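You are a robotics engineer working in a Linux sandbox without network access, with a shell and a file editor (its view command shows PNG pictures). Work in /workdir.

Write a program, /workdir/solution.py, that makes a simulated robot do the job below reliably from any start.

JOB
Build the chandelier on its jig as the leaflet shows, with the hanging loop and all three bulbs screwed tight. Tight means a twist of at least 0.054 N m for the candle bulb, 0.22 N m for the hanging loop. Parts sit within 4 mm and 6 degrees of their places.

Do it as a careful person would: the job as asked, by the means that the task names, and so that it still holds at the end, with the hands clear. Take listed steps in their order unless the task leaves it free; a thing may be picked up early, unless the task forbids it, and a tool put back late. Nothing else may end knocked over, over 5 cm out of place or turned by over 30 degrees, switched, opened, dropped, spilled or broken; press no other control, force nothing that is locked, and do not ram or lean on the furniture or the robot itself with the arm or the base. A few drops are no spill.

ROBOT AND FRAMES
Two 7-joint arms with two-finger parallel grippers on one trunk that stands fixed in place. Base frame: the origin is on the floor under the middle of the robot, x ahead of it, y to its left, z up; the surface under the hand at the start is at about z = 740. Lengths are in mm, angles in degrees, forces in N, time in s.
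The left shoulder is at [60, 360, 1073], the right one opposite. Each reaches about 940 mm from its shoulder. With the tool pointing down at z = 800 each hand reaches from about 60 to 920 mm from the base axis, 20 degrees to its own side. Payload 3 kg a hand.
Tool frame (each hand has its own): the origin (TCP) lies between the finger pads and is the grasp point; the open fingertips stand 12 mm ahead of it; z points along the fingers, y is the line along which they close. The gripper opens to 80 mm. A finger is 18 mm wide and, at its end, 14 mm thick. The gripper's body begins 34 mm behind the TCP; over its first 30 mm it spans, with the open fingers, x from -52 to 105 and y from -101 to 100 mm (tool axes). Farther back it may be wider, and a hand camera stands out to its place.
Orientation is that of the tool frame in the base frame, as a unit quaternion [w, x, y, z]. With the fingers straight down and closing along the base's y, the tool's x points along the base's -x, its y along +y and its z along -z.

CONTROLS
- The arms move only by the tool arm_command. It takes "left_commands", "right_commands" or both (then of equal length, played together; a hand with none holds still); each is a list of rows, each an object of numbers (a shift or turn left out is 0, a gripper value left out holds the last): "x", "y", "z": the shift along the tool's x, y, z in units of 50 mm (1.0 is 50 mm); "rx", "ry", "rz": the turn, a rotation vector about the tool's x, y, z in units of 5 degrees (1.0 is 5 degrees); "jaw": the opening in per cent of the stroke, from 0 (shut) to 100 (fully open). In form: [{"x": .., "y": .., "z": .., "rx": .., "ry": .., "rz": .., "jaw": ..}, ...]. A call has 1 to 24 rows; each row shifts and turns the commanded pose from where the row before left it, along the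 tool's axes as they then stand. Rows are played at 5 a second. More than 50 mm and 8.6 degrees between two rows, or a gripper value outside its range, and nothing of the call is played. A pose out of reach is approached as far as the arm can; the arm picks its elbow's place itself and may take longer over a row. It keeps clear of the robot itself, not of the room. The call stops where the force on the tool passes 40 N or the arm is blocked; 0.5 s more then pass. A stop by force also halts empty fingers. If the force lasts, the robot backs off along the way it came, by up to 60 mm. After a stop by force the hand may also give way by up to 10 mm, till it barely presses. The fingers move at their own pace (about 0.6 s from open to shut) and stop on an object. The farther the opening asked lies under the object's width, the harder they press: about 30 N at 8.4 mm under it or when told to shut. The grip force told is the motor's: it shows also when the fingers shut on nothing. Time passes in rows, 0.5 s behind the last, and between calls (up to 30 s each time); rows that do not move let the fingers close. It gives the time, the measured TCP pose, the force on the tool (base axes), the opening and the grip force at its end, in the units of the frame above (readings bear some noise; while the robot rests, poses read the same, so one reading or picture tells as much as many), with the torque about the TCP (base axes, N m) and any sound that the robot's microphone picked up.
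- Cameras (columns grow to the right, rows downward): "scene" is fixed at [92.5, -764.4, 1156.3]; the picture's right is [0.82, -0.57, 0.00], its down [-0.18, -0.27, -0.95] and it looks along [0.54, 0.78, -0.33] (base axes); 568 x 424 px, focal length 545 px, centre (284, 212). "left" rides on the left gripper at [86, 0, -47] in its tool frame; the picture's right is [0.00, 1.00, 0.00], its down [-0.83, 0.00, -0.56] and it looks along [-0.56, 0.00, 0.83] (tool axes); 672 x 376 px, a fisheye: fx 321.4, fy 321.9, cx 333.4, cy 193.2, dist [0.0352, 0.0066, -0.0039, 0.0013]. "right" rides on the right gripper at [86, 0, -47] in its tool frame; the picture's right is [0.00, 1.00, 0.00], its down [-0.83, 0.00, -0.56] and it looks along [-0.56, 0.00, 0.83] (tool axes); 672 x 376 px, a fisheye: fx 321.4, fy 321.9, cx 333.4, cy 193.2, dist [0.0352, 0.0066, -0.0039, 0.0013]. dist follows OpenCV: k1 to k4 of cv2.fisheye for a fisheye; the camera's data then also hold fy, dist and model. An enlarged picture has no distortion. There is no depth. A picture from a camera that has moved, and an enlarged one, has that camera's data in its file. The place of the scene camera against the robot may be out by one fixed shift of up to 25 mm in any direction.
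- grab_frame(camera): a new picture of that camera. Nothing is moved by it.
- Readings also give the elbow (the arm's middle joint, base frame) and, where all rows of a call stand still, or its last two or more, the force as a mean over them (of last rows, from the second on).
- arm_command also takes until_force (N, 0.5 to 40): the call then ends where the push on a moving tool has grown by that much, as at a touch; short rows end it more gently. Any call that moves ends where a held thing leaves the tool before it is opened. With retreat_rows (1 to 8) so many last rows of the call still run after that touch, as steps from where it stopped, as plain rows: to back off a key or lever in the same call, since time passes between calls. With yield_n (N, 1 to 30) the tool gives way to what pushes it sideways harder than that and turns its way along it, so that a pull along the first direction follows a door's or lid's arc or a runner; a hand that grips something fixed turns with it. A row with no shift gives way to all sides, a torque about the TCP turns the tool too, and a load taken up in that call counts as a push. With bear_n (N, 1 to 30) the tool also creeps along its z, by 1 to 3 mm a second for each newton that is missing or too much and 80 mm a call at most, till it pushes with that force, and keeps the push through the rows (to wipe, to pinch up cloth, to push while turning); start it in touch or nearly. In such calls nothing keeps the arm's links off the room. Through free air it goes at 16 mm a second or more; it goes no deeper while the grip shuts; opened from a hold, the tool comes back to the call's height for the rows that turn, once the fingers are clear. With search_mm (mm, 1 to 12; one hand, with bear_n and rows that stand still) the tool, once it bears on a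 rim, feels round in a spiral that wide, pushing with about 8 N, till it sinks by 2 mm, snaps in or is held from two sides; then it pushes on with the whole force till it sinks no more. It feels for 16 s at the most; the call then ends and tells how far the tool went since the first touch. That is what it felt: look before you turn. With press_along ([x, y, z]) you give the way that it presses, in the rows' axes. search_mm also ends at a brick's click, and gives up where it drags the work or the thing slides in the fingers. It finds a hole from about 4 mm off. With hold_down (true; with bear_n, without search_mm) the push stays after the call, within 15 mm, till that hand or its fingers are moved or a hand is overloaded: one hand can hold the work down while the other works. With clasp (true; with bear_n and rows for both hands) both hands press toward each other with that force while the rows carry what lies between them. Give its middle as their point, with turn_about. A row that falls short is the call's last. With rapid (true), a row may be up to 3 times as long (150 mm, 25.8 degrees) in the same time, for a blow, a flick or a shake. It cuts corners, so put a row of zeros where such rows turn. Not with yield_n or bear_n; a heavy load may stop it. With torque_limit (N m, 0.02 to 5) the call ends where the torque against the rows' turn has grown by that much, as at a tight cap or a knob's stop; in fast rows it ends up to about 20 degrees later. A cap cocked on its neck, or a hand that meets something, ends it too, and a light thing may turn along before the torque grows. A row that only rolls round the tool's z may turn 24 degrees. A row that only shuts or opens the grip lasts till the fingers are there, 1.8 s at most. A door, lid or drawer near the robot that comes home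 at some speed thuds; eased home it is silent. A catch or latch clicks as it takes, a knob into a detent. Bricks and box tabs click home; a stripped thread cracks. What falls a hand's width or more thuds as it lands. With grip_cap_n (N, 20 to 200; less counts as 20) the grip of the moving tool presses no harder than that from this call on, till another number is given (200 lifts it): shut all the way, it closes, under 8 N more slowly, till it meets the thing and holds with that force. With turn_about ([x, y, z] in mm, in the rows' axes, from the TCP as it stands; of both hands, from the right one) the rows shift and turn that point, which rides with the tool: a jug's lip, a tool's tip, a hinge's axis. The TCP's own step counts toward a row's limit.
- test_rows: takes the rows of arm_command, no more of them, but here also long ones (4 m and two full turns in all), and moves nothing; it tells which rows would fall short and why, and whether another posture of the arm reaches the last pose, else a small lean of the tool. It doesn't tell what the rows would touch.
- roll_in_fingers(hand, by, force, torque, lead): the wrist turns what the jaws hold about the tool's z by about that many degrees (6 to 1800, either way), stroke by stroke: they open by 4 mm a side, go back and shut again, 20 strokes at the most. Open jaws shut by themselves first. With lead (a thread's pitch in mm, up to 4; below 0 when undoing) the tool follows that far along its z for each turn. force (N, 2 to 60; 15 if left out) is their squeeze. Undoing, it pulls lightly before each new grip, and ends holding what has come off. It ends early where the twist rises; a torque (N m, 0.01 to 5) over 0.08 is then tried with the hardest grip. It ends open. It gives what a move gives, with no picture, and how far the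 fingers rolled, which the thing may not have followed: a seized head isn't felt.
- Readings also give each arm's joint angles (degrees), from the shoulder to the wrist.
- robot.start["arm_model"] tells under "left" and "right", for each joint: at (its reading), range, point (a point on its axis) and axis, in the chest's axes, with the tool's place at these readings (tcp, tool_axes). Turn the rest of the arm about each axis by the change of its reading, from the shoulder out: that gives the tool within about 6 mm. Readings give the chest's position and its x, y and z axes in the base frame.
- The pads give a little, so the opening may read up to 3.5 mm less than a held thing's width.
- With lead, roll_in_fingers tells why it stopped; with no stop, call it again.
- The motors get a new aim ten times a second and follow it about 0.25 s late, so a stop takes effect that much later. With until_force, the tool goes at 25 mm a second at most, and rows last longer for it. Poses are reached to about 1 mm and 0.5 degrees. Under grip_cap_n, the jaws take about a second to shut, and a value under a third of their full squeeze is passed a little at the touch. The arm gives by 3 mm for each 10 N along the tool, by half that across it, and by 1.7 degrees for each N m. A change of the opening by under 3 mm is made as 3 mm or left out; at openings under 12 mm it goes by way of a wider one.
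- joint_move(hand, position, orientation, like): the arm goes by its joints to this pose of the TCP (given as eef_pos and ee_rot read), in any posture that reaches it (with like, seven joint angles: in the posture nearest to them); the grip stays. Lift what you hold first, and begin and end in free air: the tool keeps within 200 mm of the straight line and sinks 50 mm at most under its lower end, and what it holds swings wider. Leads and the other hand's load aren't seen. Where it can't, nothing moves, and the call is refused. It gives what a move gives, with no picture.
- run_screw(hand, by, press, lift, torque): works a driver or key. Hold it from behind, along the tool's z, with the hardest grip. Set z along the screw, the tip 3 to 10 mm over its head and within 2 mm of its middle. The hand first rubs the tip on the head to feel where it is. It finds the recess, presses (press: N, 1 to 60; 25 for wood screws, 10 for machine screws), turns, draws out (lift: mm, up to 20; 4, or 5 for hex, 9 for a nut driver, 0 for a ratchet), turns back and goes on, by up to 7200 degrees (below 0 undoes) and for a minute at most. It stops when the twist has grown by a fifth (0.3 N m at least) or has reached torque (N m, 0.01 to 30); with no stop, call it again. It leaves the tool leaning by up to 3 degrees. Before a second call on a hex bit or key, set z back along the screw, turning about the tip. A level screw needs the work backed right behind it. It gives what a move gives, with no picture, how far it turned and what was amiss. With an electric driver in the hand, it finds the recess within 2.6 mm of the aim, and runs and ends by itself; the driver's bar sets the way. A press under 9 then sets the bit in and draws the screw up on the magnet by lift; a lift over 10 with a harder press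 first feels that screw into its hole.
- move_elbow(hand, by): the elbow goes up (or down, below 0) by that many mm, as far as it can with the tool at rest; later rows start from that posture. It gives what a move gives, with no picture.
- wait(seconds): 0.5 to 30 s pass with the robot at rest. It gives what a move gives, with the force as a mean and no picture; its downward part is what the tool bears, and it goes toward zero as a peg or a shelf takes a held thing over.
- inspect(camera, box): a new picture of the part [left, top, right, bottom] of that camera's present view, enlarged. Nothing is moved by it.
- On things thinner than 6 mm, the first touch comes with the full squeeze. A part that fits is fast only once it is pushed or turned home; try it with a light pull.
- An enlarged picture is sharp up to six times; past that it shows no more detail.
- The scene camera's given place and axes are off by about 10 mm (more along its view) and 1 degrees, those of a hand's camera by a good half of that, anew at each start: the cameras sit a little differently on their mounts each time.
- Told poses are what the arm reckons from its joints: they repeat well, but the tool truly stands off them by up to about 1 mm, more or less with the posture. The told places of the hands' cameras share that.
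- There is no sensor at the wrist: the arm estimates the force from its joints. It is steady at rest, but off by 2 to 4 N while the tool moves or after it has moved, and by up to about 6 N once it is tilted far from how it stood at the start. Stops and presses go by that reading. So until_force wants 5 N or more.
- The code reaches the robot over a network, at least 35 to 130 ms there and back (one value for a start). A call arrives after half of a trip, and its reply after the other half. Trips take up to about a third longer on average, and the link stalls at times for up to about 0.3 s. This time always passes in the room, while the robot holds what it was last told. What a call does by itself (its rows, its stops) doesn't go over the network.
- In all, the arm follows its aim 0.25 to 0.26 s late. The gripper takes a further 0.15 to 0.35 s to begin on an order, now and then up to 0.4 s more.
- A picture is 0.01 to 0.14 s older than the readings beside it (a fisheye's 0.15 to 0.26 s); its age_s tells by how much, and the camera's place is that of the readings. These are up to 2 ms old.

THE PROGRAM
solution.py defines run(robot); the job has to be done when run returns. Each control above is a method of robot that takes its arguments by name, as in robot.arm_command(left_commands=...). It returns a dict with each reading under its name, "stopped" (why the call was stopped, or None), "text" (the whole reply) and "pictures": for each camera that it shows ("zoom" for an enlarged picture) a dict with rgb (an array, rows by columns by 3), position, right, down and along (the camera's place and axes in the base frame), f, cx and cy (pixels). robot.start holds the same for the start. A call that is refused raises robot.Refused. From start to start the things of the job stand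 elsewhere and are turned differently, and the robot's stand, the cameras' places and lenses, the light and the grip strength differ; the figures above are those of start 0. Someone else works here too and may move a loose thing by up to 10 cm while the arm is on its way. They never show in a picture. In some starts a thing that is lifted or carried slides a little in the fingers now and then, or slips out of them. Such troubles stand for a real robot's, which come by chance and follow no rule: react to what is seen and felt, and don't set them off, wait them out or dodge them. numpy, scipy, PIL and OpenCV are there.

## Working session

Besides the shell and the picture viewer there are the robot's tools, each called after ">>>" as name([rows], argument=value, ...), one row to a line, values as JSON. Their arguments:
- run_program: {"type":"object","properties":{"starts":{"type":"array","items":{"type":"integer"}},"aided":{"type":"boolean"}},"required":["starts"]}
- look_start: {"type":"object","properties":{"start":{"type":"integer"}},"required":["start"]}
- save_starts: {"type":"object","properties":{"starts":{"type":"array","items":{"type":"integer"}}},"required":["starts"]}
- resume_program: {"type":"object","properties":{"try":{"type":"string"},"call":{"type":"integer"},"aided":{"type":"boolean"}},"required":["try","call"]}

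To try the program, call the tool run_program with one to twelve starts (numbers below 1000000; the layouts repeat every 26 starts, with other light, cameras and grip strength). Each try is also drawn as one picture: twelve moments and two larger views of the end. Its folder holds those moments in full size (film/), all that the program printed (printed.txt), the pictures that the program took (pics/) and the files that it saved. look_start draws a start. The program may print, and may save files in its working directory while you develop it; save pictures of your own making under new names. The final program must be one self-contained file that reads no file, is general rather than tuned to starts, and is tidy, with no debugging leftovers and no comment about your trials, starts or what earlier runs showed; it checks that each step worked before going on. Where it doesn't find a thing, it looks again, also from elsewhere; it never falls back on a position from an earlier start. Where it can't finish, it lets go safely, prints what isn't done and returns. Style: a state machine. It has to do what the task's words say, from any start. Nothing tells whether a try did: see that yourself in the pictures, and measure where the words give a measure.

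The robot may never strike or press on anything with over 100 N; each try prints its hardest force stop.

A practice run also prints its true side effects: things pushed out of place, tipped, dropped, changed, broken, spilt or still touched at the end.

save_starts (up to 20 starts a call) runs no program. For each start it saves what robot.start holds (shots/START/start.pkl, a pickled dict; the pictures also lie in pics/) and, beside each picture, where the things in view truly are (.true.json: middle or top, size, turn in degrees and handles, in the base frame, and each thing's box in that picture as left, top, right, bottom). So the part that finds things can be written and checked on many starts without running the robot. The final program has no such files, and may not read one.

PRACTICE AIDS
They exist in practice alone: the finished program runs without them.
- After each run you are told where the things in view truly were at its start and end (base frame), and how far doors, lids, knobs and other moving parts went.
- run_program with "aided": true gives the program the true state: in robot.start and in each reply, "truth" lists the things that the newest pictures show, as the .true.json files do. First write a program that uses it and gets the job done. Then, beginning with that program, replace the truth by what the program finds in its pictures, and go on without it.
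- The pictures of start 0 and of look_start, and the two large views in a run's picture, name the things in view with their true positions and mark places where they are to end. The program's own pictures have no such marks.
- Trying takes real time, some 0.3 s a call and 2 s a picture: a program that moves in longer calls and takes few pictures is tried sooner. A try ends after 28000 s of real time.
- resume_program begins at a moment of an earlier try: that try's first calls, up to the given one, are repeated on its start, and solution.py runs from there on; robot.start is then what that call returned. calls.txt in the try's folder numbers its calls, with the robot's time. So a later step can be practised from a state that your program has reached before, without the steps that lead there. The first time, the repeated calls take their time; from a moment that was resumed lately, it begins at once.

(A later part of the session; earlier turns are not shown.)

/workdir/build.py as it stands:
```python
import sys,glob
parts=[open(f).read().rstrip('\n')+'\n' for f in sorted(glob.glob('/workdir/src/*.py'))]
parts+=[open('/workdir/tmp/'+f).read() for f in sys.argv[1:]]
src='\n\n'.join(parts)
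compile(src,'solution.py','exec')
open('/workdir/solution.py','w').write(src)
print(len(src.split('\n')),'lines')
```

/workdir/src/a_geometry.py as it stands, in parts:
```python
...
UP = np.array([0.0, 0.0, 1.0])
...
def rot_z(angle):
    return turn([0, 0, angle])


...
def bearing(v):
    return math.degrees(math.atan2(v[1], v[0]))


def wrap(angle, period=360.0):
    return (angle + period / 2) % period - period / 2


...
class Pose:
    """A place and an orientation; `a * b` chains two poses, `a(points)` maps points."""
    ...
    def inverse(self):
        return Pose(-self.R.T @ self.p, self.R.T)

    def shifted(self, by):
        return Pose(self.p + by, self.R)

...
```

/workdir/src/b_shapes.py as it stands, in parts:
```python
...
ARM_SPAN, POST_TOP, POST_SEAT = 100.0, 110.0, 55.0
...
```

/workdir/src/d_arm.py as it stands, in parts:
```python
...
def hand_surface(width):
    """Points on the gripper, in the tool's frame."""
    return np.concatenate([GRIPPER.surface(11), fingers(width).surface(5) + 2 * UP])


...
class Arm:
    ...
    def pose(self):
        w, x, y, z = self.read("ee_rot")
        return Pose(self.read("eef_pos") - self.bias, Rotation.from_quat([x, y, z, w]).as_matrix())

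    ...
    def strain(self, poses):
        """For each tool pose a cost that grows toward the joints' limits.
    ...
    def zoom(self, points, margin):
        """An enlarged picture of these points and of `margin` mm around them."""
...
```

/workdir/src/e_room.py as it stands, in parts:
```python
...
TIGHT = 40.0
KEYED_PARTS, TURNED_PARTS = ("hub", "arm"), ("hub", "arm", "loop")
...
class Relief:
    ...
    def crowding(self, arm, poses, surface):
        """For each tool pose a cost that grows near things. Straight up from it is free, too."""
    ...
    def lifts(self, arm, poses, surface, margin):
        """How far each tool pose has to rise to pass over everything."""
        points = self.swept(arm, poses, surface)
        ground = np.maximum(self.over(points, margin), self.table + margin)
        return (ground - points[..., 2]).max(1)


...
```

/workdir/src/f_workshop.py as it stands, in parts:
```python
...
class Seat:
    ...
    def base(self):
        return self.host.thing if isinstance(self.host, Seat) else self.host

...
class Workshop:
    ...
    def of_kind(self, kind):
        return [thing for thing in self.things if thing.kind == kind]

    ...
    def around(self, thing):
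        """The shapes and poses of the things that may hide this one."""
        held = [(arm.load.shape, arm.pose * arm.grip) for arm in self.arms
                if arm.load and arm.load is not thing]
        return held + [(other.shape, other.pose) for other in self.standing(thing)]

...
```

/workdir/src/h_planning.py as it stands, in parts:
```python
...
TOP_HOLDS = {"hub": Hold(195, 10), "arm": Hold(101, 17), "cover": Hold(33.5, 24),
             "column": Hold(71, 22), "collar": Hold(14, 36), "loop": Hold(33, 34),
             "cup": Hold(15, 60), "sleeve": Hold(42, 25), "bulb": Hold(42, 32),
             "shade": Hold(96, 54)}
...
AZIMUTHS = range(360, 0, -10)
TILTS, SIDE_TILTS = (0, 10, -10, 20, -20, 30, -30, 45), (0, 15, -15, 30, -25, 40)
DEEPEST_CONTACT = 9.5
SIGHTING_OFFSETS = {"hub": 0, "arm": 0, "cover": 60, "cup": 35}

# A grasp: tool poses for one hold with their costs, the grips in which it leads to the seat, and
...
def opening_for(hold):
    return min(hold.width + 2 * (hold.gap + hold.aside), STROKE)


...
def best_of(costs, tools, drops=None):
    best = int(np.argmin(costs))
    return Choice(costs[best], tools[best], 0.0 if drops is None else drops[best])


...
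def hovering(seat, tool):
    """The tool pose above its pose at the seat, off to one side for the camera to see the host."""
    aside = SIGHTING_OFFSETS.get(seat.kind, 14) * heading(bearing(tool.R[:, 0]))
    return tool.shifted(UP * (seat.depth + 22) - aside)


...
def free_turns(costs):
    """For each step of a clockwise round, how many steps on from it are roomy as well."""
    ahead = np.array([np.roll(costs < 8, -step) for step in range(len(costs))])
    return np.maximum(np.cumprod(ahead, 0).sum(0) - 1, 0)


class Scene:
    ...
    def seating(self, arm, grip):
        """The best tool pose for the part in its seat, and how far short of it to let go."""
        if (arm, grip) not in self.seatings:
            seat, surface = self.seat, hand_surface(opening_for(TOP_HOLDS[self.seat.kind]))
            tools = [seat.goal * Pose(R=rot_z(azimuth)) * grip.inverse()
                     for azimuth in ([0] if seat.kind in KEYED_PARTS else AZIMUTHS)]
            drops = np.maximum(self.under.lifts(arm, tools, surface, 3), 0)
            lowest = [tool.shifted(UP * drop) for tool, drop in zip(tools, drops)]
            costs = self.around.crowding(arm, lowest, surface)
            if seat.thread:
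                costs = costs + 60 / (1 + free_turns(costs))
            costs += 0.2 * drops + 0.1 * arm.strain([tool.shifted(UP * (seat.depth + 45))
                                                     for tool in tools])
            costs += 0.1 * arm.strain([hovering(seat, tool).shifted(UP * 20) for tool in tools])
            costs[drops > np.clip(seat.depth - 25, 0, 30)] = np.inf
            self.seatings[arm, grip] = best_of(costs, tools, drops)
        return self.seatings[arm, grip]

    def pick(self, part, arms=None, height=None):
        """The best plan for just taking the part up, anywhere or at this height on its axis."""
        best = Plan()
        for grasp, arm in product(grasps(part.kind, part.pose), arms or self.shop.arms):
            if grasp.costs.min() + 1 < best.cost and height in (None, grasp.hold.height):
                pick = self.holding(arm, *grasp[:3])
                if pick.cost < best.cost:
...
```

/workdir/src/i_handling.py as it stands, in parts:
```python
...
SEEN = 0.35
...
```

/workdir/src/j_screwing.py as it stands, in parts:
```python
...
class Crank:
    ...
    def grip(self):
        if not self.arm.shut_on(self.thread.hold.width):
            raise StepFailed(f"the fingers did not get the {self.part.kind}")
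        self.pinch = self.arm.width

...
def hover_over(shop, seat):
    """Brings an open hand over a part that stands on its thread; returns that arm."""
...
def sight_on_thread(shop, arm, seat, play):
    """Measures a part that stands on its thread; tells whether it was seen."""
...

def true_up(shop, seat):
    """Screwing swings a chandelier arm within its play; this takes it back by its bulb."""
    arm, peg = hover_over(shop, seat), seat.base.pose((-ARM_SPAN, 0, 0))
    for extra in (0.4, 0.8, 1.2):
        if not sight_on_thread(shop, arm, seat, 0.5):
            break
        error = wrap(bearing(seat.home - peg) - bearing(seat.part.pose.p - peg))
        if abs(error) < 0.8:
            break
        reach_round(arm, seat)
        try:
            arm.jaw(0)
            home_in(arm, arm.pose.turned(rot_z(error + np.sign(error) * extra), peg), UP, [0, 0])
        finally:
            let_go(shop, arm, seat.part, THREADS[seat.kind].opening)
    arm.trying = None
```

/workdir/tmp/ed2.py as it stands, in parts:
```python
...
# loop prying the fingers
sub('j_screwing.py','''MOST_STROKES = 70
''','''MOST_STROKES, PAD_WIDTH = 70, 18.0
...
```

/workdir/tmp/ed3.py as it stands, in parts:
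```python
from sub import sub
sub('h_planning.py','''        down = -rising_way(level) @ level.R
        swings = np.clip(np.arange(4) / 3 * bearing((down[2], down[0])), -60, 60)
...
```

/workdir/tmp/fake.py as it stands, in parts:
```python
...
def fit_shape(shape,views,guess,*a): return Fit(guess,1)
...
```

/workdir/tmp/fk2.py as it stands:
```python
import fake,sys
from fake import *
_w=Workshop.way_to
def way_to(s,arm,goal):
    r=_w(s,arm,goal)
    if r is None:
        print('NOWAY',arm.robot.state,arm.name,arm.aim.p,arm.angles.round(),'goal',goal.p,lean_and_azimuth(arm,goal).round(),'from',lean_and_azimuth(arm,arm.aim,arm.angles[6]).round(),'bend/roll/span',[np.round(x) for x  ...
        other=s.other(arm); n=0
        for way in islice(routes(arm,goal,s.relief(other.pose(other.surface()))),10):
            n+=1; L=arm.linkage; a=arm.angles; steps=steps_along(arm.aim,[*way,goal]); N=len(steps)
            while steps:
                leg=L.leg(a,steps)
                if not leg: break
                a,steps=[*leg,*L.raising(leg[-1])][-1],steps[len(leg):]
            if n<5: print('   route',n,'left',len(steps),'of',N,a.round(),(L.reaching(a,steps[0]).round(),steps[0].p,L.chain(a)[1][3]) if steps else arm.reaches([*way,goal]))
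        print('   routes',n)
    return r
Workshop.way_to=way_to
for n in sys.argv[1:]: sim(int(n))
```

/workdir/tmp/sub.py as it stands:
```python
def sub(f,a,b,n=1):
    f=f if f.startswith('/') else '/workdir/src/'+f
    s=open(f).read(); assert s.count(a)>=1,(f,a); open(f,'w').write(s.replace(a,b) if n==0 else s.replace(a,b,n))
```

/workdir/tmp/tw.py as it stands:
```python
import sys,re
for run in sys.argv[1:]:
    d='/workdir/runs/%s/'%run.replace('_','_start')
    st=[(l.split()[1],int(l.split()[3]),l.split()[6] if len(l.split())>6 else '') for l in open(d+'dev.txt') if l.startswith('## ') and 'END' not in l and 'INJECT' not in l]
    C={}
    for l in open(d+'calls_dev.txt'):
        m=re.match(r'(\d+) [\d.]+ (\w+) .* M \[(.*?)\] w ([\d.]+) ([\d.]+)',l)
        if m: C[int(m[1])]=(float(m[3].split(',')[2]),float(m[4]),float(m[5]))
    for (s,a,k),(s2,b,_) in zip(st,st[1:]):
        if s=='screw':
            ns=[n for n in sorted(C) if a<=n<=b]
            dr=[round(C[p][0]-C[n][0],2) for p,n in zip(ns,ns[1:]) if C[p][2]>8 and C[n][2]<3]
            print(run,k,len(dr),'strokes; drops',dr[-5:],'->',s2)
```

```bash
cd /workdir/tmp; cp -r ../src src_bak_0750; python3 - <<'E'
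from sub import sub
sub('h_planning.py','''        if (arm, grip) not in self.seatings:
            seat, surface = self.seat, hand_surface(opening_for(TOP_HOLDS[self.seat.kind]))
            tools = [seat.goal * Pose(R=rot_z(azimuth)) * grip.inverse()
                     for azimuth in ([0] if seat.kind in KEYED_PARTS else AZIMUTHS)]
            drops = np.maximum(self.under.lifts(arm, tools, surface, 3), 0)
            lowest = [tool.shifted(UP * drop) for tool, drop in zip(tools, drops)]
            costs = self.around.crowding(arm, lowest, surface)
            if seat.thread:
                costs = costs + 60 / (1 + free_turns(costs))
            costs += 0.2 * drops + 0.1 * arm.strain([tool.shifted(UP * (seat.depth + 45))
                                                     for tool in tools])
            costs += 0.1 * arm.strain([hovering(seat, tool).shifted(UP * 20) for tool in tools])
            costs[drops > np.clip(seat.depth - 25, 0, 30)] = np.inf
            self.seatings[arm, grip] = best_of(costs, tools, drops)
        return self.seatings[arm, grip]
''','''        if (arm, grip) not in self.seatings:
            best = self.lowering(arm, grip, 0)
            if best.cost > TIGHT and self.seat.kind in SLIDING_PARTS:
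                best = min(best, self.lowering(arm, grip, 25), key=cost_of)
            self.seatings[arm, grip] = best
        return self.seatings[arm, grip]

    def lowering(self, arm, grip, least_drop):
        seat, surface = self.seat, hand_surface(opening_for(TOP_HOLDS[self.seat.kind]))
        tools = [seat.goal * Pose(R=rot_z(azimuth)) * grip.inverse()
                 for azimuth in ([0] if seat.kind in KEYED_PARTS else AZIMUTHS)]
        drops = np.maximum(self.under.lifts(arm, tools, surface, 3), least_drop)
        lowest = [tool.shifted(UP * drop) for tool, drop in zip(tools, drops)]
        costs = self.around.crowding(arm, lowest, surface) + 0.5 * least_drop
        if seat.thread:
            costs = costs + 60 / (1 + free_turns(costs))
        costs += 0.2 * drops + 0.1 * arm.strain([tool.shifted(UP * (seat.depth + 45))
                                                 for tool in tools])
        costs += 0.1 * arm.strain([hovering(seat, tool).shifted(UP * 20) for tool in tools])
        costs[drops > np.clip(seat.depth - 25, 0, 30)] = np.inf
        return best_of(costs, tools, drops)
''')
sub('h_planning.py','''DEEPEST_CONTACT = 9.5
''','''DEEPEST_CONTACT = 9.5
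SLIDING_PARTS = ("cup", "sleeve")
''')
sub('j_screwing.py','''def true_up(shop, seat):
    """Screwing swings a chandelier arm within its play; this takes it back by its bulb."""
    arm, peg = hover_over(shop, seat), seat.base.pose((-ARM_SPAN, 0, 0))
    for extra in (0.4, 0.8, 1.2):
        if not sight_on_thread(shop, arm, seat, 0.5):
            break
        error = wrap(bearing(seat.home - peg) - bearing(seat.part.pose.p - peg))
        if abs(error) < 0.8:
            break
''','''def seeming_shift(shop, arm):
    """How far the chandelier's middle seems to be off its place, from where the hand stands."""
    cover, = shop.of_kind("cover")
    view = arm.zoom(np.concatenate([cover.surface(8), cover.surface(8) + UP * 60]), 8)
    guess = Pose((*shop.jig.pose.p[:2], cover.pose.p[2]))
    fit = fit_shape(cover.shape, [view], guess, [2, 2, 0.4, 0.3, 0.3, 0], None,
                    shop.around(cover), 3)
    return np.clip(fit.pose.p - guess.p, -2.5, 2.5) * (fit.score > SEEN)


def true_up(shop, seat):
    """Screwing swings a chandelier arm within its play; this takes it back by its bulb."""
    arm, peg = hover_over(shop, seat), seat.base.pose((-ARM_SPAN, 0, 0))
    home = seat.home + seeming_shift(shop, arm)
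    for extra in (0.3, 0.5, 0.8, 1.2):
        if not sight_on_thread(shop, arm, seat, 0.5):
            break
        error = wrap(bearing(home - peg) - bearing(seat.part.pose.p - peg))
        if abs(error) < 0.6:
            break
''')
E
sed -n 70,140p fake.py; grep -h "fit cover" ../runs/045*/dev.txt | awk '{print $NF}' | tr '\n' ' '
```

```text
Arm.frame=lambda self:None
def sight_loose(shop,arm,part): pass
def check_grip(shop,arm): arm.load.pose=arm.pose*arm.grip
def fit_shape(shape,views,guess,*a): return Fit(guess,1)
Arm.zoom=lambda *a:None
def sight_on_thread(*a): return True
def sight_offered(giver,taker): pass
def check_seated(shop,arm,seat,part): part.pose=seat.upright(Pose(seat.goal(-UP*seat.thread),part.pose.R))
Crank.is_tight=lambda s:len(s.firm)>=4
def find_jig(shop): shop.set_jig(STOCK[0].pose)
def calibrate(shop,arm):
    n=sum(visit(shop,arm,shop.jig.pose((0,0,110)),320,180+arm.side*a,t) for a,t in CALIBRATION_STANCES); OUT.append('cal%s%d'%(arm.name[0],n)); arm.calibrated=True; return [None]
_ov=overview
def overview(*a):
    f=_ov(*a); OUT.append('ov%d'%len(f)); return f
def take_stock(shop,views,fallen,near=None):
    if not shop.seats: shop.things=STOCK; shop.jig=STOCK[0]
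    return []
_unw=Workshop.unwind
def unwind(s,arm): OUT.append('[UNWIND %s %s]'%(arm.name,arm.angles.round())); _unw(s,arm)
Workshop.unwind=unwind
def _wrap(name):
    f=getattr(Builder,name)
    def g(self):
        R=self.shop.arms[0].robot; R.state=name+':'+(self.seat.kind if self.seat else '')
        if R.verbose: print('##',R.state)
        if name in('recover','give_up'): OUT.append('[%s %d %s %s: %s]'%(name,sum(R.calls.values()),self.failed and self.failed.name,self.seat and self.seat.kind,self.trouble))
        if self.shop.seats: R.rel=Relief(TABLE,[t.surface(2.5) for t in self.shop.standing(self.move.part if self.move else None)])
        r=f(self)
        if name=='plan' and r is State.FETCH:
            p=self.move; tl=round(angle_between(p.tool.axis,-UP))
            OUT.append('(%s%s%d:%d)'%(p.part.kind,p.arm.name[0].upper(),tl,p.cost) if p.spot else '%s%s%s:%d'%(p.part.kind[:3],p.arm.name[0].upper(),tl or '',p.cost))
        return r
    setattr(Builder,name,g)
for _s in State:
    if _s is not State.END: _wrap(_s.name.lower())
def sim(n,verbose=False,change=None):
    global STOCK,OUT
    STOCK=stock(n); OUT=[]; R=Robot(n); R.verbose=verbose; t0=time.time()
    if change: change(STOCK)
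    b=Builder(R); R.shop=b.shop; b.run()
    print(n,'jig',STOCK[0].pose.p[:2].round(),'%.0fs'%(time.time()-t0),'t %.0f'%R.t,dict(R.calls),' '.join('%s %.0f %s'%(k,*v) for k,v in R.ext.items()))
    print('    ',' '.join(o for o in OUT if VERB or o[0] in '[(' or o[:3]=='cal' or o[:2]=='ov'),flush=True); return b
VERB='-p' in sys.argv
if __name__=='__main__':
    for s in sys.argv[1:]:
        if s[0]!='-': sim(int(s),'-v' in sys.argv)
0.78 0.21 0.22 0.61 0.59 0.59 0.58 0.58 0.61 0.83 0.78 0.78 0.81 0.81 0.79 0.79 0.77 0.27 0.24 0.76 0.82 0.82 0.79 0.79 0.74 0.74 0.68 0.18 0.19 0.65 0.60 0.60 0.59 0.58 0.56 0.79 0.81 0.81 0.78 0.79 0.72 0.72 0.79 0.23 0.19 0.86 0.86 0.86 0.74 0.74 0.64 0.64 0.79 0.29 0.17 0.83 0.84 0.84 0.77 0.77 0.76 0.76 0.74 0.21 0.24 0.83 0.75 0.75 0.77 0.77 0.73 0.73 
```

```bash
cd /workdir/tmp; python3 - <<'E'
from sub import sub
sub('j_screwing.py','''    cover, = shop.of_kind("cover")
''','''    cover = next(seat.part for seat in shop.seats if seat.kind == "cover")
''')
E
nproc; for l in 10 3 5 21; do python3 fk2.py $l > fk_$l.txt 2>&1 & done; wait; cat fk_10.txt fk_3.txt fk_5.txt fk_21.txt | cut -c1-400; cd ..; python3 build.py dev.py full.py
```

```text
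2
The chandelier is built.
10 jig [710. 100.] 96s t 1469 {'test': 110, 'short': 0, 'cmd': 705, 'joint': 147, 'wait': 24} elbow -237 fetch:cup/l/503 q6 -6 fetch:hub/l/174 q3 42 screw:loop/l/494 link -6 insert:sleeve/l/580 hop 5 put_aside:hub/l/205
     calr7 ov5 call7 ov5 (cupL0:18) (hubL0:15) (shadeL45:26) (bulbL30:39) (loopL32:58) (shadeR0:12)
The chandelier is built.
3 jig [660.  52.] 86s t 1266 {'test': 102, 'short': 0, 'cmd': 616, 'joint': 117, 'wait': 24} elbow -183 fetch:cup/l/398 q6 -9 fetch:loop/r/337 q3 48 screw:bulb/r/663 link -5 insert:sleeve/l/488 hop 5 hand_over:bulb/r/696
     calr7 ov5 call7 ov5 (coverR0:23) (sleeveL10:11) (bulbL27:30) (shadeR20:11)
The chandelier is built.
5 jig [660.   0.] 86s t 1303 {'test': 107, 'short': 0, 'cmd': 622, 'joint': 129, 'wait': 24} elbow -162 fetch:cup/l/388 q6 -12 put_aside:arm/r/150 q3 50 fetch:cup/r/376 link -9 insert:sleeve/r/487 hop 5 fetch:cup/r/377
     calr7 ov5 call7 ov5 (coverR0:21) (shadeR0:6) (bulbR15:14)
The chandelier is built.
21 jig [ 459. -150.] 74s t 1253 {'test': 99, 'short': 0, 'cmd': 608, 'joint': 139, 'wait': 24} elbow -22 fetch:arm/l/134 q6 -14 put_aside:bulb/r/693 q3 37 fetch:bulb/l/604 link -23 insert:sleeve/l/475 hop 5 fetch:bulb/r/532
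     calr7 ov5 call7 ov5 (loopR12:10) (shadeR0:11)
2921 lines
```

>>> run_program(starts=[114,122,123,127,109,119,104,106], aided=true)

```text
start 114: the program ran to its end; ended at 2370 s after 1578 calls; force stops 0; side effects: none; picture: runs/046_start114/film.png
truly, at the start (base frame, mm): chandelier arm middle [767.0, 310.0, 803.0], turned -180.0 degrees; brass cup middle [555.0, 45.0, 747.0], turned -118.0 degrees; candle sleeve middle [508.0, 252.0, 765.0], turned 83.0 degrees; glass shade middle [811.0, -108.0, 795.0], turned -159.0 degrees; chandelier arm middle [767.0, 380.0, 803.0], turned -180.0 degrees; brass cup middle [599.0, 372.0, 747.0], turned -106.0 degrees; candle sleeve middle [542.0, 201.0, 765.0], turned 26.0 degrees; glass shade middle [899.0, 82.0, 795.0], turned 12.0 degrees; chandelier arm middle [767.0, 450.0, 803.0], turned -180.0 degrees; brass cup middle [649.0, 248.0, 747.0], turned 137.0 degrees; candle sleeve middle [737.0, 231.0, 765.0], turned -6.0 degrees; glass shade middle [650.0, -230.0, 795.0], turned -47.0 degrees; hub cover middle [570.0, -80.0, 755.0], turned 63.0 degrees; stem column middle [812.0, -4.0, 777.0], turned -134.0 degrees; brass collar middle [545.0, -209.0, 752.0], turned -126.0 degrees; candle bulb middle [906.0, 161.0, 757.0], turned 115.0 degrees
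truly, at the end (base frame, mm): chandelier arm middle [787.0, 102.0, 818.0], turned 1.0 degrees; brass cup middle [834.0, 103.0, 824.0], turned 72.0 degrees; candle sleeve middle [650.0, -9.0, 846.0], turned -176.0 degrees; glass shade middle [649.0, -9.0, 876.0], turned -58.0 degrees; chandelier arm middle [671.0, 167.0, 819.0], turned 120.0 degrees; brass cup middle [650.0, -9.0, 824.0], turned -75.0 degrees; candle sleeve middle [834.0, 103.0, 846.0], turned -146.0 degrees; glass shade middle [647.0, 207.0, 877.0], turned -7.0 degrees; chandelier arm middle [673.0, 32.0, 818.0], turned -119.0 degrees; brass cup middle [648.0, 207.0, 825.0], turned 28.0 degrees; candle sleeve middle [648.0, 207.0, 847.0], turned 24.0 degrees; glass shade middle [833.0, 103.0, 876.0], turned 72.0 degrees; hub cover middle [709.0, 100.0, 827.0], turned 84.0 degrees; stem column middle [710.0, 99.0, 879.0], turned -173.0 degrees; brass collar middle [710.0, 99.0, 929.0], turned -46.0 degrees; candle bulb middle [835.0, 103.0, 891.0], turned -121.0 degrees
R 249 PUT_ASIDE hub the bulb is not where it should be
R 372 INSERT arm no way for the left arm
R 374 INSERT arm no way for the left arm
R 376 INSERT arm no way for the left arm
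R 409 INSERT arm no way for the left arm
R 411 INSERT arm no way for the left arm
R 413 INSERT arm no way for the left arm
The chandelier is built.

start 122: the program ran to its end; ended at 2226 s after 1387 calls; force stops 0; side effects: none; picture: runs/046_start122/film.png
truly, at the start (base frame, mm): chandelier arm middle [667.0, 160.0, 803.0], turned -180.0 degrees; brass cup middle [668.0, 59.0, 747.0], turned 68.0 degrees; candle sleeve middle [419.0, 186.0, 765.0], turned -175.0 degrees; glass shade middle [467.0, -114.0, 795.0], turned -146.0 degrees; chandelier arm middle [667.0, 230.0, 803.0], turned -180.0 degrees; brass cup middle [459.0, 257.0, 747.0], turned 2.0 degrees; candle sleeve middle [538.0, 170.0, 765.0], turned -112.0 degrees; glass shade middle [764.0, -96.0, 795.0], turned -90.0 degrees; chandelier arm middle [667.0, 300.0, 803.0], turned -180.0 degrees; brass cup middle [541.0, 426.0, 747.0], turned 27.0 degrees; candle sleeve middle [454.0, 49.0, 765.0], turned -94.0 degrees; glass shade middle [617.0, -498.0, 795.0], turned -106.0 degrees; hub cover middle [747.0, -265.0, 755.0], turned -2.0 degrees; stem column middle [553.0, -478.0, 777.0], turned -75.0 degrees; brass collar middle [532.0, -376.0, 752.0], turned -104.0 degrees; candle bulb middle [748.0, -19.0, 756.0], turned -133.0 degrees
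truly, at the end (base frame, mm): chandelier arm middle [570.0, 17.0, 818.0], turned 121.0 degrees; brass cup middle [549.0, -158.0, 824.0], turned 49.0 degrees; candle sleeve middle [734.0, -49.0, 846.0], turned -144.0 degrees; glass shade middle [547.0, 56.0, 875.0], turned -166.0 degrees; chandelier arm middle [571.0, -117.0, 819.0], turned -120.0 degrees; brass cup middle [546.0, 56.0, 823.0], turned -146.0 degrees; candle sleeve middle [547.0, 57.0, 846.0], turned 89.0 degrees; glass shade middle [549.0, -159.0, 876.0], turned 0.0 degrees; chandelier arm middle [687.0, -49.0, 818.0], turned 1.0 degrees; brass cup middle [734.0, -48.0, 823.0], turned 88.0 degrees; candle sleeve middle [548.0, -157.0, 847.0], turned 58.0 degrees; glass shade middle [735.0, -48.0, 875.0], turned 93.0 degrees; hub cover middle [610.0, -50.0, 827.0], turned -151.0 degrees; stem column middle [610.0, -50.0, 879.0], turned -153.0 degrees; brass collar middle [610.0, -50.0, 929.0], turned -164.0 degrees; candle bulb middle [735.0, -48.0, 891.0], turned -126.0 degrees
R 234 PUT_ASIDE arm the bulb is not where it should be
The chandelier is built.

start 123: the program ran to its end; ended at 2346 s after 1496 calls; force stops 0; side effects: none; picture: runs/046_start123/film.png
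truly, at the start (base frame, mm): chandelier arm middle [617.0, 260.0, 803.0], turned -180.0 degrees; brass cup middle [418.0, 12.0, 747.0], turned 153.0 degrees; candle sleeve middle [475.0, 421.0, 765.0], turned 138.0 degrees; glass shade middle [572.0, -53.0, 795.0], turned -176.0 degrees; chandelier arm middle [617.0, 330.0, 803.0], turned -180.0 degrees; brass cup middle [404.0, 377.0, 747.0], turned -88.0 degrees; candle sleeve middle [401.0, 106.0, 765.0], turned -165.0 degrees; glass shade middle [741.0, -227.0, 795.0], turned 175.0 degrees; chandelier arm middle [617.0, 400.0, 803.0], turned -180.0 degrees; brass cup middle [527.0, 161.0, 747.0], turned 125.0 degrees; candle sleeve middle [560.0, 448.0, 765.0], turned 86.0 degrees; glass shade middle [673.0, -127.0, 795.0], turned 47.0 degrees; hub cover middle [455.0, -182.0, 755.0], turned 39.0 degrees; stem column middle [445.0, -434.0, 777.0], turned 91.0 degrees; brass collar middle [744.0, -319.0, 752.0], turned -170.0 degrees; candle bulb middle [572.0, -116.0, 759.0], turned 125.0 degrees
truly, at the end (base frame, mm): chandelier arm middle [521.0, 117.0, 818.0], turned 120.0 degrees; brass cup middle [685.0, 52.0, 824.0], turned -125.0 degrees; candle sleeve middle [500.0, -58.0, 847.0], turned 149.0 degrees; glass shade middle [500.0, -59.0, 877.0], turned 114.0 degrees; chandelier arm middle [523.0, -17.0, 819.0], turned -119.0 degrees; brass cup middle [500.0, -58.0, 825.0], turned -145.0 degrees; candle sleeve middle [497.0, 158.0, 846.0], turned -61.0 degrees; glass shade middle [686.0, 53.0, 876.0], turned -132.0 degrees; chandelier arm middle [637.0, 51.0, 818.0], turned 1.0 degrees; brass cup middle [497.0, 158.0, 824.0], turned 147.0 degrees; candle sleeve middle [685.0, 52.0, 846.0],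 turned -42.0 degrees; glass shade middle [496.0, 157.0, 876.0], turned -123.0 degrees; hub cover middle [560.0, 50.0, 827.0], turned -129.0 degrees; stem column middle [560.0, 50.0, 879.0], turned 116.0 degrees; brass collar middle [560.0, 50.0, 929.0], turned -129.0 degrees; candle bulb middle [500.0, -58.0, 892.0], turned -38.0 degrees
R 939 HAND_OVER bulb the left camera does not see the bulb
R 954 HAND_OVER bulb the left camera does not see the bulb
R 970 HAND_OVER bulb the left camera does not see the bulb
R 989 PUT_BACK bulb the bulb is not where it should be
R 1205 PUT_ASIDE bulb the bulb is not where it should be
The chandelier is built.

start 127: the program ran to its end; ended at 2091 s after 1389 calls; force stops 0; side effects: none; picture: runs/046_start127/film.png
truly, at the start (base frame, mm): chandelier arm middle [667.0, 210.0, 803.0], turned -180.0 degrees; brass cup middle [538.0, 108.0, 747.0], turned 41.0 degrees; candle sleeve middle [719.0, -6.0, 765.0], turned -116.0 degrees; glass shade middle [693.0, 121.0, 795.0], turned 5.0 degrees; chandelier arm middle [667.0, 280.0, 803.0], turned -180.0 degrees; brass cup middle [446.0, 292.0, 747.0], turned 95.0 degrees; candle sleeve middle [709.0, 47.0, 765.0], turned -77.0 degrees; glass shade middle [516.0, -134.0, 795.0], turned 173.0 degrees; chandelier arm middle [667.0, 350.0, 803.0], turned -180.0 degrees; brass cup middle [548.0, 218.0, 747.0], turned 121.0 degrees; candle sleeve middle [522.0, 324.0, 765.0], turned -125.0 degrees; glass shade middle [563.0, -458.0, 795.0], turned -117.0 degrees; hub cover middle [507.0, -263.0, 755.0], turned -116.0 degrees; stem column middle [736.0, -341.0, 777.0], turned 83.0 degrees; brass collar middle [639.0, -146.0, 752.0], turned -1.0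 degrees; candle bulb middle [822.0, -256.0, 757.0], turned -39.0 degrees
truly, at the end (base frame, mm): chandelier arm middle [572.0, 67.0, 818.0], turned 120.0 degrees; brass cup middle [734.0, -1.0, 825.0], turned -179.0 degrees; candle sleeve middle [734.0, -1.0, 847.0], turned 124.0 degrees; glass shade middle [547.0, 108.0, 876.0], turned 15.0 degrees; chandelier arm middle [571.0, -66.0, 818.0], turned -121.0 degrees; brass cup middle [546.0, -107.0, 824.0], turned 136.0 degrees; candle sleeve middle [548.0, 108.0, 846.0], turned -166.0 degrees; glass shade middle [545.0, -106.0, 876.0], turned -157.0 degrees; chandelier arm middle [687.0, 0.0, 819.0], turned -1.0 degrees; brass cup middle [548.0, 108.0, 824.0], turned 61.0 degrees; candle sleeve middle [547.0, -108.0, 846.0], turned 155.0 degrees; glass shade middle [734.0, -2.0, 877.0], turned 82.0 degrees; hub cover middle [610.0, 0.0, 827.0], turned 14.0 degrees; stem column middle [610.0, 1.0, 879.0], turned -90.0 degrees; brass collar middle [610.0, 1.0, 929.0], turned 63.0 degrees; candle bulb middle [734.0, -1.0, 893.0], turned -93.0 degrees
The chandelier is built.

start 109: the program ran to its end; ended at 2271 s after 1501 calls; force stops 0; side effects: none; picture: runs/046_start109/film.png
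truly, at the start (base frame, mm): chandelier arm middle [717.0, 210.0, 803.0], turned -180.0 degrees; brass cup middle [689.0, 130.0, 747.0], turned 119.0 degrees; candle sleeve middle [460.0, 242.0, 765.0], turned 174.0 degrees; glass shade middle [775.0, -457.0, 795.0], turned 132.0 degrees; chandelier arm middle [717.0, 280.0, 803.0], turned -180.0 degrees; brass cup middle [503.0, 64.0, 747.0], turned 76.0 degrees; candle sleeve middle [835.0, 78.0, 765.0], turned -85.0 degrees; glass shade middle [810.0, -109.0, 795.0], turned 11.0 degrees; chandelier arm middle [717.0, 350.0, 803.0], turned -180.0 degrees; brass cup middle [552.0, 381.0, 747.0], turned -41.0 degrees; candle sleeve middle [847.0, 396.0, 765.0], turned 93.0 degrees; glass shade middle [801.0, -267.0, 795.0], turned -5.0 degrees; hub cover middle [579.0, -178.0, 755.0], turned -125.0 degrees; stem column middle [516.0, -71.0, 777.0], turned 138.0 degrees; brass collar middle [743.0, -144.0, 752.0], turned 171.0 degrees; candle bulb middle [863.0, -290.0, 757.0], turned 153.0 degrees
truly, at the end (base frame, mm): chandelier arm middle [737.0, 0.0, 819.0], turned 0.0 degrees; brass cup middle [598.0, -106.0, 824.0], turned 99.0 degrees; candle sleeve middle [784.0, -1.0, 848.0], turned 54.0 degrees; glass shade middle [598.0, 109.0, 876.0], turned -88.0 degrees; chandelier arm middle [622.0, 68.0, 818.0], turned 119.0 degrees; brass cup middle [598.0, 109.0, 824.0], turned -95.0 degrees; candle sleeve middle [597.0, -107.0, 846.0], turned 24.0 degrees; glass shade middle [598.0, -105.0, 876.0], turned 71.0 degrees; chandelier arm middle [621.0, -66.0, 818.0], turned -121.0 degrees; brass cup middle [784.0, 0.0, 825.0], turned 114.0 degrees; candle sleeve middle [598.0, 109.0, 846.0], turned -117.0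 degrees; glass shade middle [785.0, 0.0, 877.0], turned 65.0 degrees; hub cover middle [660.0, 1.0, 827.0], turned -64.0 degrees; stem column middle [660.0, 1.0, 879.0], turned 9.0 degrees; brass collar middle [660.0, 1.0, 929.0], turned -127.0 degrees; candle bulb middle [597.0, -107.0, 892.0], turned 106.0 degrees
R 599 INSERT cup the left arm did not get through: stopped in row 10 (left ha
R 654 INSERT cup the cup does not go on
R 1206 HAND_OVER bulb the right arm did not get through: stopped in row 6 (right h
The chandelier is built.

start 119: the program ran to its end; ended at 2159 s after 1367 calls; force stops 0; side effects: none; picture: runs/046_start119/film.png
truly, at the start (base frame, mm): chandelier arm middle [717.0, 160.0, 803.0], turned -180.0 degrees; brass cup middle [602.0, 245.0, 747.0], turned -100.0 degrees; candle sleeve middle [772.0, -65.0, 765.0], turned -9.0 degrees; glass shade middle [770.0, -138.0, 795.0], turned -39.0 degrees; chandelier arm middle [717.0, 230.0, 803.0], turned -180.0 degrees; brass cup middle [507.0, 260.0, 747.0], turned 126.0 degrees; candle sleeve middle [611.0, 319.0, 765.0], turned -136.0 degrees; glass shade middle [867.0, -138.0, 795.0], turned 100.0 degrees; chandelier arm middle [717.0, 300.0, 803.0], turned -180.0 degrees; brass cup middle [815.0, 43.0, 747.0], turned 79.0 degrees; candle sleeve middle [687.0, 76.0, 765.0], turned 23.0 degrees; glass shade middle [771.0, -284.0, 795.0], turned -131.0 degrees; hub cover middle [587.0, -334.0, 755.0], turned -18.0 degrees; stem column middle [819.0, -457.0, 777.0], turned 126.0 degrees; brass collar middle [478.0, -317.0, 752.0], turned 76.0 degrees; candle bulb middle [532.0, -96.0, 757.0], turned 1.0 degrees
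truly, at the end (base frame, mm): chandelier arm middle [737.0, -50.0, 818.0], turned 0.0 degrees; brass cup middle [596.0, -157.0, 825.0], turned 161.0 degrees; candle sleeve middle [785.0, -49.0, 846.0], turned -106.0 degrees; glass shade middle [599.0, 58.0, 875.0], turned 102.0 degrees; chandelier arm middle [621.0, 17.0, 818.0], turned 120.0 degrees; brass cup middle [599.0, 57.0, 823.0], turned 118.0 degrees; candle sleeve middle [598.0, 58.0, 846.0], turned -123.0 degrees; glass shade middle [595.0, -159.0, 877.0], turned 160.0 degrees; chandelier arm middle [621.0, -117.0, 819.0], turned -120.0 degrees; brass cup middle [785.0, -49.0, 823.0], turned -57.0 degrees; candle sleeve middle [597.0, -157.0, 847.0], turned 175.0 degrees; glass shade middle [787.0, -49.0, 875.0], turned -30.0 degrees; hub cover middle [660.0, -50.0, 827.0], turned -158.0 degrees; stem column middle [659.0, -50.0, 879.0], turned -134.0 degrees; brass collar middle [660.0, -50.0, 929.0], turned 136.0 degrees; candle bulb middle [597.0, -158.0, 892.0], turned -142.0 degrees
The chandelier is built.

start 104: the program ran to its end; ended at 2199 s after 1367 calls; force stops 0; side effects: none; picture: runs/046_start104/film.png
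truly, at the start (base frame, mm): chandelier arm middle [617.0, 260.0, 803.0], turned -180.0 degrees; brass cup middle [712.0, 140.0, 747.0], turned 63.0 degrees; candle sleeve middle [559.0, 208.0, 765.0], turned 174.0 degrees; glass shade middle [758.0, 26.0, 795.0], turned 4.0 degrees; chandelier arm middle [617.0, 330.0, 803.0], turned -180.0 degrees; brass cup middle [593.0, 505.0, 747.0], turned -75.0 degrees; candle sleeve middle [411.0, -19.0, 765.0], turned 6.0 degrees; glass shade middle [484.0, -97.0, 795.0], turned -119.0 degrees; chandelier arm middle [617.0, 400.0, 803.0], turned -180.0 degrees; brass cup middle [416.0, 482.0, 747.0], turned 149.0 degrees; candle sleeve middle [477.0, 330.0, 765.0], turned 36.0 degrees; glass shade middle [450.0, -208.0, 795.0], turned 84.0 degrees; hub cover middle [676.0, -363.0, 755.0], turned -179.0 degrees; stem column middle [374.0, -183.0, 777.0], turned -20.0 degrees; brass collar middle [614.0, -80.0, 752.0], turned 87.0 degrees; candle bulb middle [419.0, 97.0, 756.0], turned -26.0 degrees
truly, at the end (base frame, mm): chandelier arm middle [522.0, 117.0, 819.0], turned 119.0 degrees; brass cup middle [497.0, -56.0, 824.0], turned 34.0 degrees; candle sleeve middle [497.0, -56.0, 847.0], turned 14.0 degrees; glass shade middle [498.0, -57.0, 876.0], turned 145.0 degrees; chandelier arm middle [521.0, -16.0, 818.0], turned -121.0 degrees; brass cup middle [684.0, 52.0, 824.0], turned -123.0 degrees; candle sleeve middle [500.0, 158.0, 848.0], turned 144.0 degrees; glass shade middle [499.0, 157.0, 877.0], turned -119.0 degrees; chandelier arm middle [637.0, 51.0, 818.0], turned 0.0 degrees; brass cup middle [500.0, 158.0, 825.0], turned 107.0 degrees; candle sleeve middle [684.0, 51.0, 847.0], turned 49.0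 degrees; glass shade middle [684.0, 50.0, 876.0], turned 4.0 degrees; hub cover middle [561.0, 50.0, 827.0], turned 30.0 degrees; stem column middle [560.0, 50.0, 879.0], turned 119.0 degrees; brass collar middle [560.0, 50.0, 929.0], turned 125.0 degrees; candle bulb middle [499.0, 158.0, 893.0], turned 127.0 degrees
R 654 FETCH cup the cup is not where it should be
The chandelier is built.

start 106: the program ran to its end; ended at 2126 s after 1400 calls; force stops 0; side effects: none; picture: runs/046_start106/film.png
truly, at the start (base frame, mm): chandelier arm middle [617.0, 160.0, 803.0], turned -180.0 degrees; brass cup middle [574.0, 418.0, 747.0], turned 115.0 degrees; candle sleeve middle [552.0, -172.0, 765.0], turned 64.0 degrees; glass shade middle [707.0, -182.0, 795.0], turned -17.0 degrees; chandelier arm middle [617.0, 230.0, 803.0], turned -180.0 degrees; brass cup middle [475.0, 128.0, 747.0], turned -108.0 degrees; candle sleeve middle [375.0, 14.0, 765.0], turned 95.0 degrees; glass shade middle [750.0, -286.0, 795.0], turned -92.0 degrees; chandelier arm middle [617.0, 300.0, 803.0], turned -180.0 degrees; brass cup middle [456.0, 340.0, 747.0], turned -73.0 degrees; candle sleeve middle [435.0, 203.0, 765.0], turned -180.0 degrees; glass shade middle [713.0, -473.0, 795.0], turned 175.0 degrees; hub cover middle [454.0, -28.0, 755.0], turned -17.0 degrees; stem column middle [538.0, -457.0, 777.0], turned -28.0 degrees; brass collar middle [508.0, -353.0, 752.0], turned 23.0 degrees; candle bulb middle [639.0, -43.0, 757.0], turned -147.0 degrees
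truly, at the end (base frame, mm): chandelier arm middle [637.0, -50.0, 818.0], turned 0.0 degrees; brass cup middle [684.0, -51.0, 824.0], turned 135.0 degrees; candle sleeve middle [499.0, 60.0, 845.0], turned 150.0 degrees; glass shade middle [496.0, -159.0, 875.0], turned -95.0 degrees; chandelier arm middle [521.0, -117.0, 818.0], turned -121.0 degrees; brass cup middle [499.0, 60.0, 823.0], turned -78.0 degrees; candle sleeve middle [497.0, -157.0, 845.0], turned 65.0 degrees; glass shade middle [684.0, -51.0, 876.0], turned 17.0 degrees; chandelier arm middle [522.0, 18.0, 818.0], turned 119.0 degrees; brass cup middle [497.0, -157.0, 823.0], turned -43.0 degrees; candle sleeve middle [685.0, -51.0, 847.0], turned 91.0 degrees; glass shade middle [499.0, 60.0, 875.0], turned -175.0 degrees; hub cover middle [560.0, -50.0, 827.0], turned -59.0 degrees; stem column middle [561.0, -50.0, 879.0], turned 27.0 degrees; brass collar middle [561.0, -50.0, 929.0], turned 51.0 degrees; candle bulb middle [685.0, -50.0, 892.0], turned 65.0 degrees
The chandelier is built.
```

```bash
cd /workdir/tmp; python3 tw.py 046_114 046_122 046_123 046_127 046_109 046_119 046_104 046_106 | awk '{print $1,$2,$3,$(NF-3),$(NF-2),$NF}' | paste - - - - ; python3 - <<'E'
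for run in ['046_114','046_122','046_123','046_127','046_119','046_106']:
    on=False
    print(run)
    for l in open('/workdir/runs/%s/dev.txt'%run.replace('_','_start')):
        if l.startswith('CAL left'): print(l.rstrip()[:200])
        if l.startswith('## '): on='true_up' in l
        if on: print(l.rstrip()[:200])
E
```

```text
046_114 loop 14 0.32, 0.37] plan	046_114 bulb 19 0.72, 0.48] plan	046_114 bulb 10 0.47, 0.44] plan	046_114 bulb 10 0.31, 0.69] true_up
046_122 loop 14 0.45, 0.47] plan	046_122 bulb 15 0.46, 0.33] plan	046_122 bulb 11 0.44, 0.67] plan	046_122 bulb 10 0.58, 0.55] true_up
046_123 loop 14 0.32, 0.63] plan	046_123 bulb 9 0.39, 0.45] plan	046_123 bulb 1 drops [-0.1] screw	046_123 bulb 7 0.8, 0.65] plan
046_123 bulb 10 0.68, 0.36] true_up	046_127 loop 14 0.44, 0.47] plan	046_127 bulb 12 0.5, 0.4] plan	046_127 bulb 1 drops [-0.02] screw
046_127 bulb 8 0.51, 0.37] plan	046_127 bulb 7 0.37, 0.35] true_up	046_109 loop 14 0.34, 0.43] plan	046_109 bulb 17 0.62, 0.75] plan
046_109 bulb 8 0.59, 0.3] plan	046_109 bulb 8 0.66, 0.57] true_up	046_119 loop 14 0.57, 0.54] plan	046_119 bulb 15 0.46, 0.25] plan
046_119 bulb 7 0.59, 0.42] plan	046_119 bulb 8 0.6, 0.67] true_up	046_104 loop 14 0.54, 0.56] plan	046_104 bulb 10 0.68, 0.52] plan
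046_104 bulb 7 0.7, 0.57] plan	046_104 bulb 10 0.59, 0.49] true_up	046_106 loop 16 0.46, 0.32] plan	046_106 bulb 1 drops [0.1] screw
046_106 bulb 7 0.32, 0.56] plan	046_106 bulb 10 0.55, 0.64] plan	046_106 bulb 7 0.79, 0.67] true_up	
046_114
CAL left [-0.9 -1.2  9.3] [0.37, -0.44, -0.38] [ 0.8 -1.4  0.3] [709.2 100.4 740. ]
## true_up call 1426 t 2147.1 bulb
   fit cover [1433] at [707.9 100.4 812.7] d [-1.6 -0.1  0.2] r [-0.   0.1 -0. ] score 0.56
   fit bulb [1434] at [835.9  96.4 862.1] d [ 0.7  1.4 -0.5] r [-0.2  0.2  0. ] score 0.86
   fit bulb [1441] at [835.9  99.5 861.7] d [-0.   3.1 -0.4] r [-0.2 -0.4 -0. ] score 0.87
   fit cover [1447] at [709.8 100.3 812.3] d [ 0.3 -0.2 -0.2] r [-0.   0.1 -0. ] score 0.53
   fit bulb [1448] at [643.5  -3.5 862.3] d [-0.6 -0.3  0.3] r [0.2 0.4 0. ] score 0.79
   fit bulb [1455] at [648.6  -6.1 862.4] d [ 5.1 -2.6  0. ] r [0.1 0.5 0. ] score 0.68
   fit cover [1462] at [708.6  99.6 812.3] d [-1.  -1.  -0.3] r [-0. -0.  0.] score 0.59
   fit bulb [1463] at [648.9 207.4 861.9] d [-2.5 -4.2  0.6] r [-0.6 -0.   0. ] score 0.85
   fit bulb [1470] at [646.3 206.3 862.1] d [-2.5 -1.2  0.2] r [ 0.3 -0.1  0. ] score 0.86
046_122
CAL left [-0.6 -2.9  1.8] [0.22, 0.11, 0.47] [-1.7 -0.3  0.6] [610.2 -49.9 740. ]
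## true_up call 1210 t 1962.6 bulb
   fit cover [1224] at [611.2 -49.7 813.7] d [ 1.   0.3 -0. ] r [-0.  0.  0.] score 0.63
   fit bulb [1225] at [737.8 -53.2 862.3] d [ 0.6  2.1 -0.3] r [ 0.2 -0.2 -0. ] score 0.92
   fit bulb [1232] at [737.7 -50.5 862.2] d [-0.1  2.8 -0.2] r [ 0.1 -0.2 -0. ] score 0.89
   fit cover [1248] at [611.3 -49.6 813.5] d [ 1.1  0.3 -0.2] r [-0.   0.1  0. ] score 0.52
   fit bulb [1249] at [550.5  59.9 861.4] d [-2.2 -0.6 -0.2] r [-0.2  0.1 -0. ] score 0.83
   fit bulb [1256] at [548.5  58.2 861.1] d [-2.1 -1.7 -0.2] r [ 0.2 -0.1  0. ] score 0.78
   fit cover [1262] at [610.3 -50.9 813.7] d [ 0.1 -0.9  0. ] r [ 0. -0. -0.] score 0.39
   fit bulb [1263] at [ 543.5 -153.6  861.9] d [-0.2  0.  -0.1] r [-0.1  0.2  0. ] score 0.82
   fit bulb [1270] at [ 548.3 -156.6  861.9] d [ 4.8 -3.  -0.1] r [0.  0.5 0. ] score 0.72
046_123
CAL left [ 7.7 -7.9 -1.8] [-0.38, 0.23, -0.25] [ 1.   1.5 -0.6] [560.   49.7 740. ]
## true_up call 1354 t 2137.3 bulb
   fit cover [1360] at [560.1  49.6 812. ] d [ 0.1 -0.2 -0.5] r [-0.  -0.1  0. ] score 0.67
   fit bulb [1361] at [682.8  44.9 862. ] d [ 0.9  2.  -0.1] r [-0.2 -0.1  0. ] score 0.88
   fit bulb [1368] at [683.1  49.4 861.7] d [ 0.4  4.5 -0.2] r [-0.  -0.5  0. ] score 0.87
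   fit cover [1373] at [560.2  50.1 812.3] d [ 0.2  0.3 -0.2] r [0. 0. 0.] score 0.50
   fit bulb [1374] at [498.6 156.9 861.4] d [-3.7 -1.3 -0.1] r [-0.1  0.1 -0. ] score 0.89
   fit cover [1380] at [560.9  51.  812.2] d [ 0.8  1.2 -0.3] r [-0.1  0.2  0. ] score 0.66
   fit bulb [1381] at [494.9 -53.5 862.6] d [ 1.  -0.3  0. ] r [0.2 0.4 0. ] score 0.88
   fit bulb [1388] at [499.3 -56.8 862.9] d [ 4.3 -3.3  0.3] r [-0.1  0.7  0. ] score 0.84
046_127
CAL left [ 4.4  7.  -5.1] [-1.16, 0.47, 0.01] [-0.6 -0.5 -0.1] [609.9  -0.1 740. ]
## true_up call 1242 t 1877.7 bulb
   fit cover [1248] at [610.1   0.4 813.6] d [0.2 0.5 0. ] r [-0.   0.1 -0. ] score 0.56
   fit bulb [1249] at [735.9  -3.6 863.1] d [0.9 2.4 0. ] r [-0.2 -0.7  0. ] score 0.87
   fit bulb [1256] at [736.3  -0.2 863.4] d [0.4 3.4 0.3] r [-0.1 -1.1  0. ] score 0.79
   fit cover [1270] at [610.6   0.2 813.6] d [ 0.7  0.3 -0. ] r [-0. -0.  0.] score 0.33
   fit bulb [1271] at [547.9 106.7 861.3] d [-4.4 -2.6 -0.2] r [-0.3  0.1 -0. ] score 0.87
   fit cover [1284] at [610.8   0.9 813.5] d [ 1.   1.  -0.1] r [-0.   0.1 -0. ] score 0.47
   fit bulb [1285] at [ 549.3 -106.1  862.3] d [ 2.8 -1.4 -0.2] r [ 0.  -0.3 -0. ] score 0.80
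046_119
CAL left [-3.5 -3.3  0.6] [-0.53, -0.05, 0.5] [ 1.7 -0.2 -0.8] [659.2 -48.5 740. ]
## true_up call 1218 t 1938.7 bulb
   fit cover [1224] at [659.  -48.6 812.6] d [-0.2 -0.2  0. ] r [ 0.  0. -0.] score 0.50
   fit bulb [1225] at [786.1 -51.5 863.1] d [ 0.8  2.1 -0.2] r [-0.1 -0.1  0. ] score 0.91
   fit bulb [1232] at [785.6 -47.5 863.2] d [-0.5  4.   0.1] r [-0.1 -0.7 -0. ] score 0.84
   fit bulb [1239] at [785.5 -49.4 863.2] d [-0.1 -1.9  0. ] r [ 0.  -0.6 -0. ] score 0.84
   fit cover [1253] at [659.4 -49.1 812.3] d [ 0.2 -0.6 -0.3] r [0.  0.1 0. ] score 0.62
   fit bulb [1254] at [597.7  58.1 862.1] d [-2.9 -4.4 -0.5] r [-0.1 -0.2  0. ] score 0.90
   fit cover [1266] at [660.8 -48.1 812.4] d [ 1.6  0.4 -0.2] r [-0.1  0.   0. ] score 0.77
   fit bulb [1267] at [ 595.5 -153.5  862.8] d [ 0.8 -0.2 -0.1] r [-0.  0. -0.] score 0.76
   fit bulb [1274] at [ 598.9 -156.2  862.6] d [ 3.4 -2.7 -0.2] r [-0.5  0.1 -0. ] score 0.76
046_106
CAL left [ 3.1 -2.   0.7] [-0.54, -0.32, 0.17] [ 2.  -0.3 -0.3] [559.2 -49.4 740. ]
## true_up call 1241 t 1897.6 bulb
   fit cover [1247] at [558.  -48.9 812.6] d [-1.1  0.5 -0.2] r [0.1 0.  0. ] score 0.73
   fit bulb [1248] at [681.8 -52.  861.9] d [-0.4 -1.3 -0.1] r [-0.2 -0.   0. ] score 0.77
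   fit bulb [1255] at [682.  -47.7 861.7] d [ 0.2  4.2 -0.1] r [-0.3 -0.3  0. ] score 0.79
   fit cover [1261] at [559.1 -49.1 812.7] d [-0.1  0.3 -0.1] r [ 0.   0.1 -0. ] score 0.52
   fit bulb [1262] at [ 494.7 -155.3  862. ] d [ 1.4 -2.6 -0.5] r [-0.1 -0.   0. ] score 0.83
   fit bulb [1269] at [ 497.9 -156.5  861.9] d [ 3.2 -1.2 -0.1] r [0.2 0.5 0. ] score 0.86
   fit cover [1275] at [559.3 -50.1 813. ] d [ 0.1 -0.7  0.2] r [-0.1 -0.2  0. ] score 0.62
   fit bulb [1276] at [497.5  60.2 861.6] d [-2.8 -1.2 -0.2] r [-0.1  0.  -0. ] score 0.78
   fit bulb [1283] at [496.2  60.  861.2] d [-1.3 -0.3 -0.3] r [-0.  -0.4  0. ] score 0.80
```

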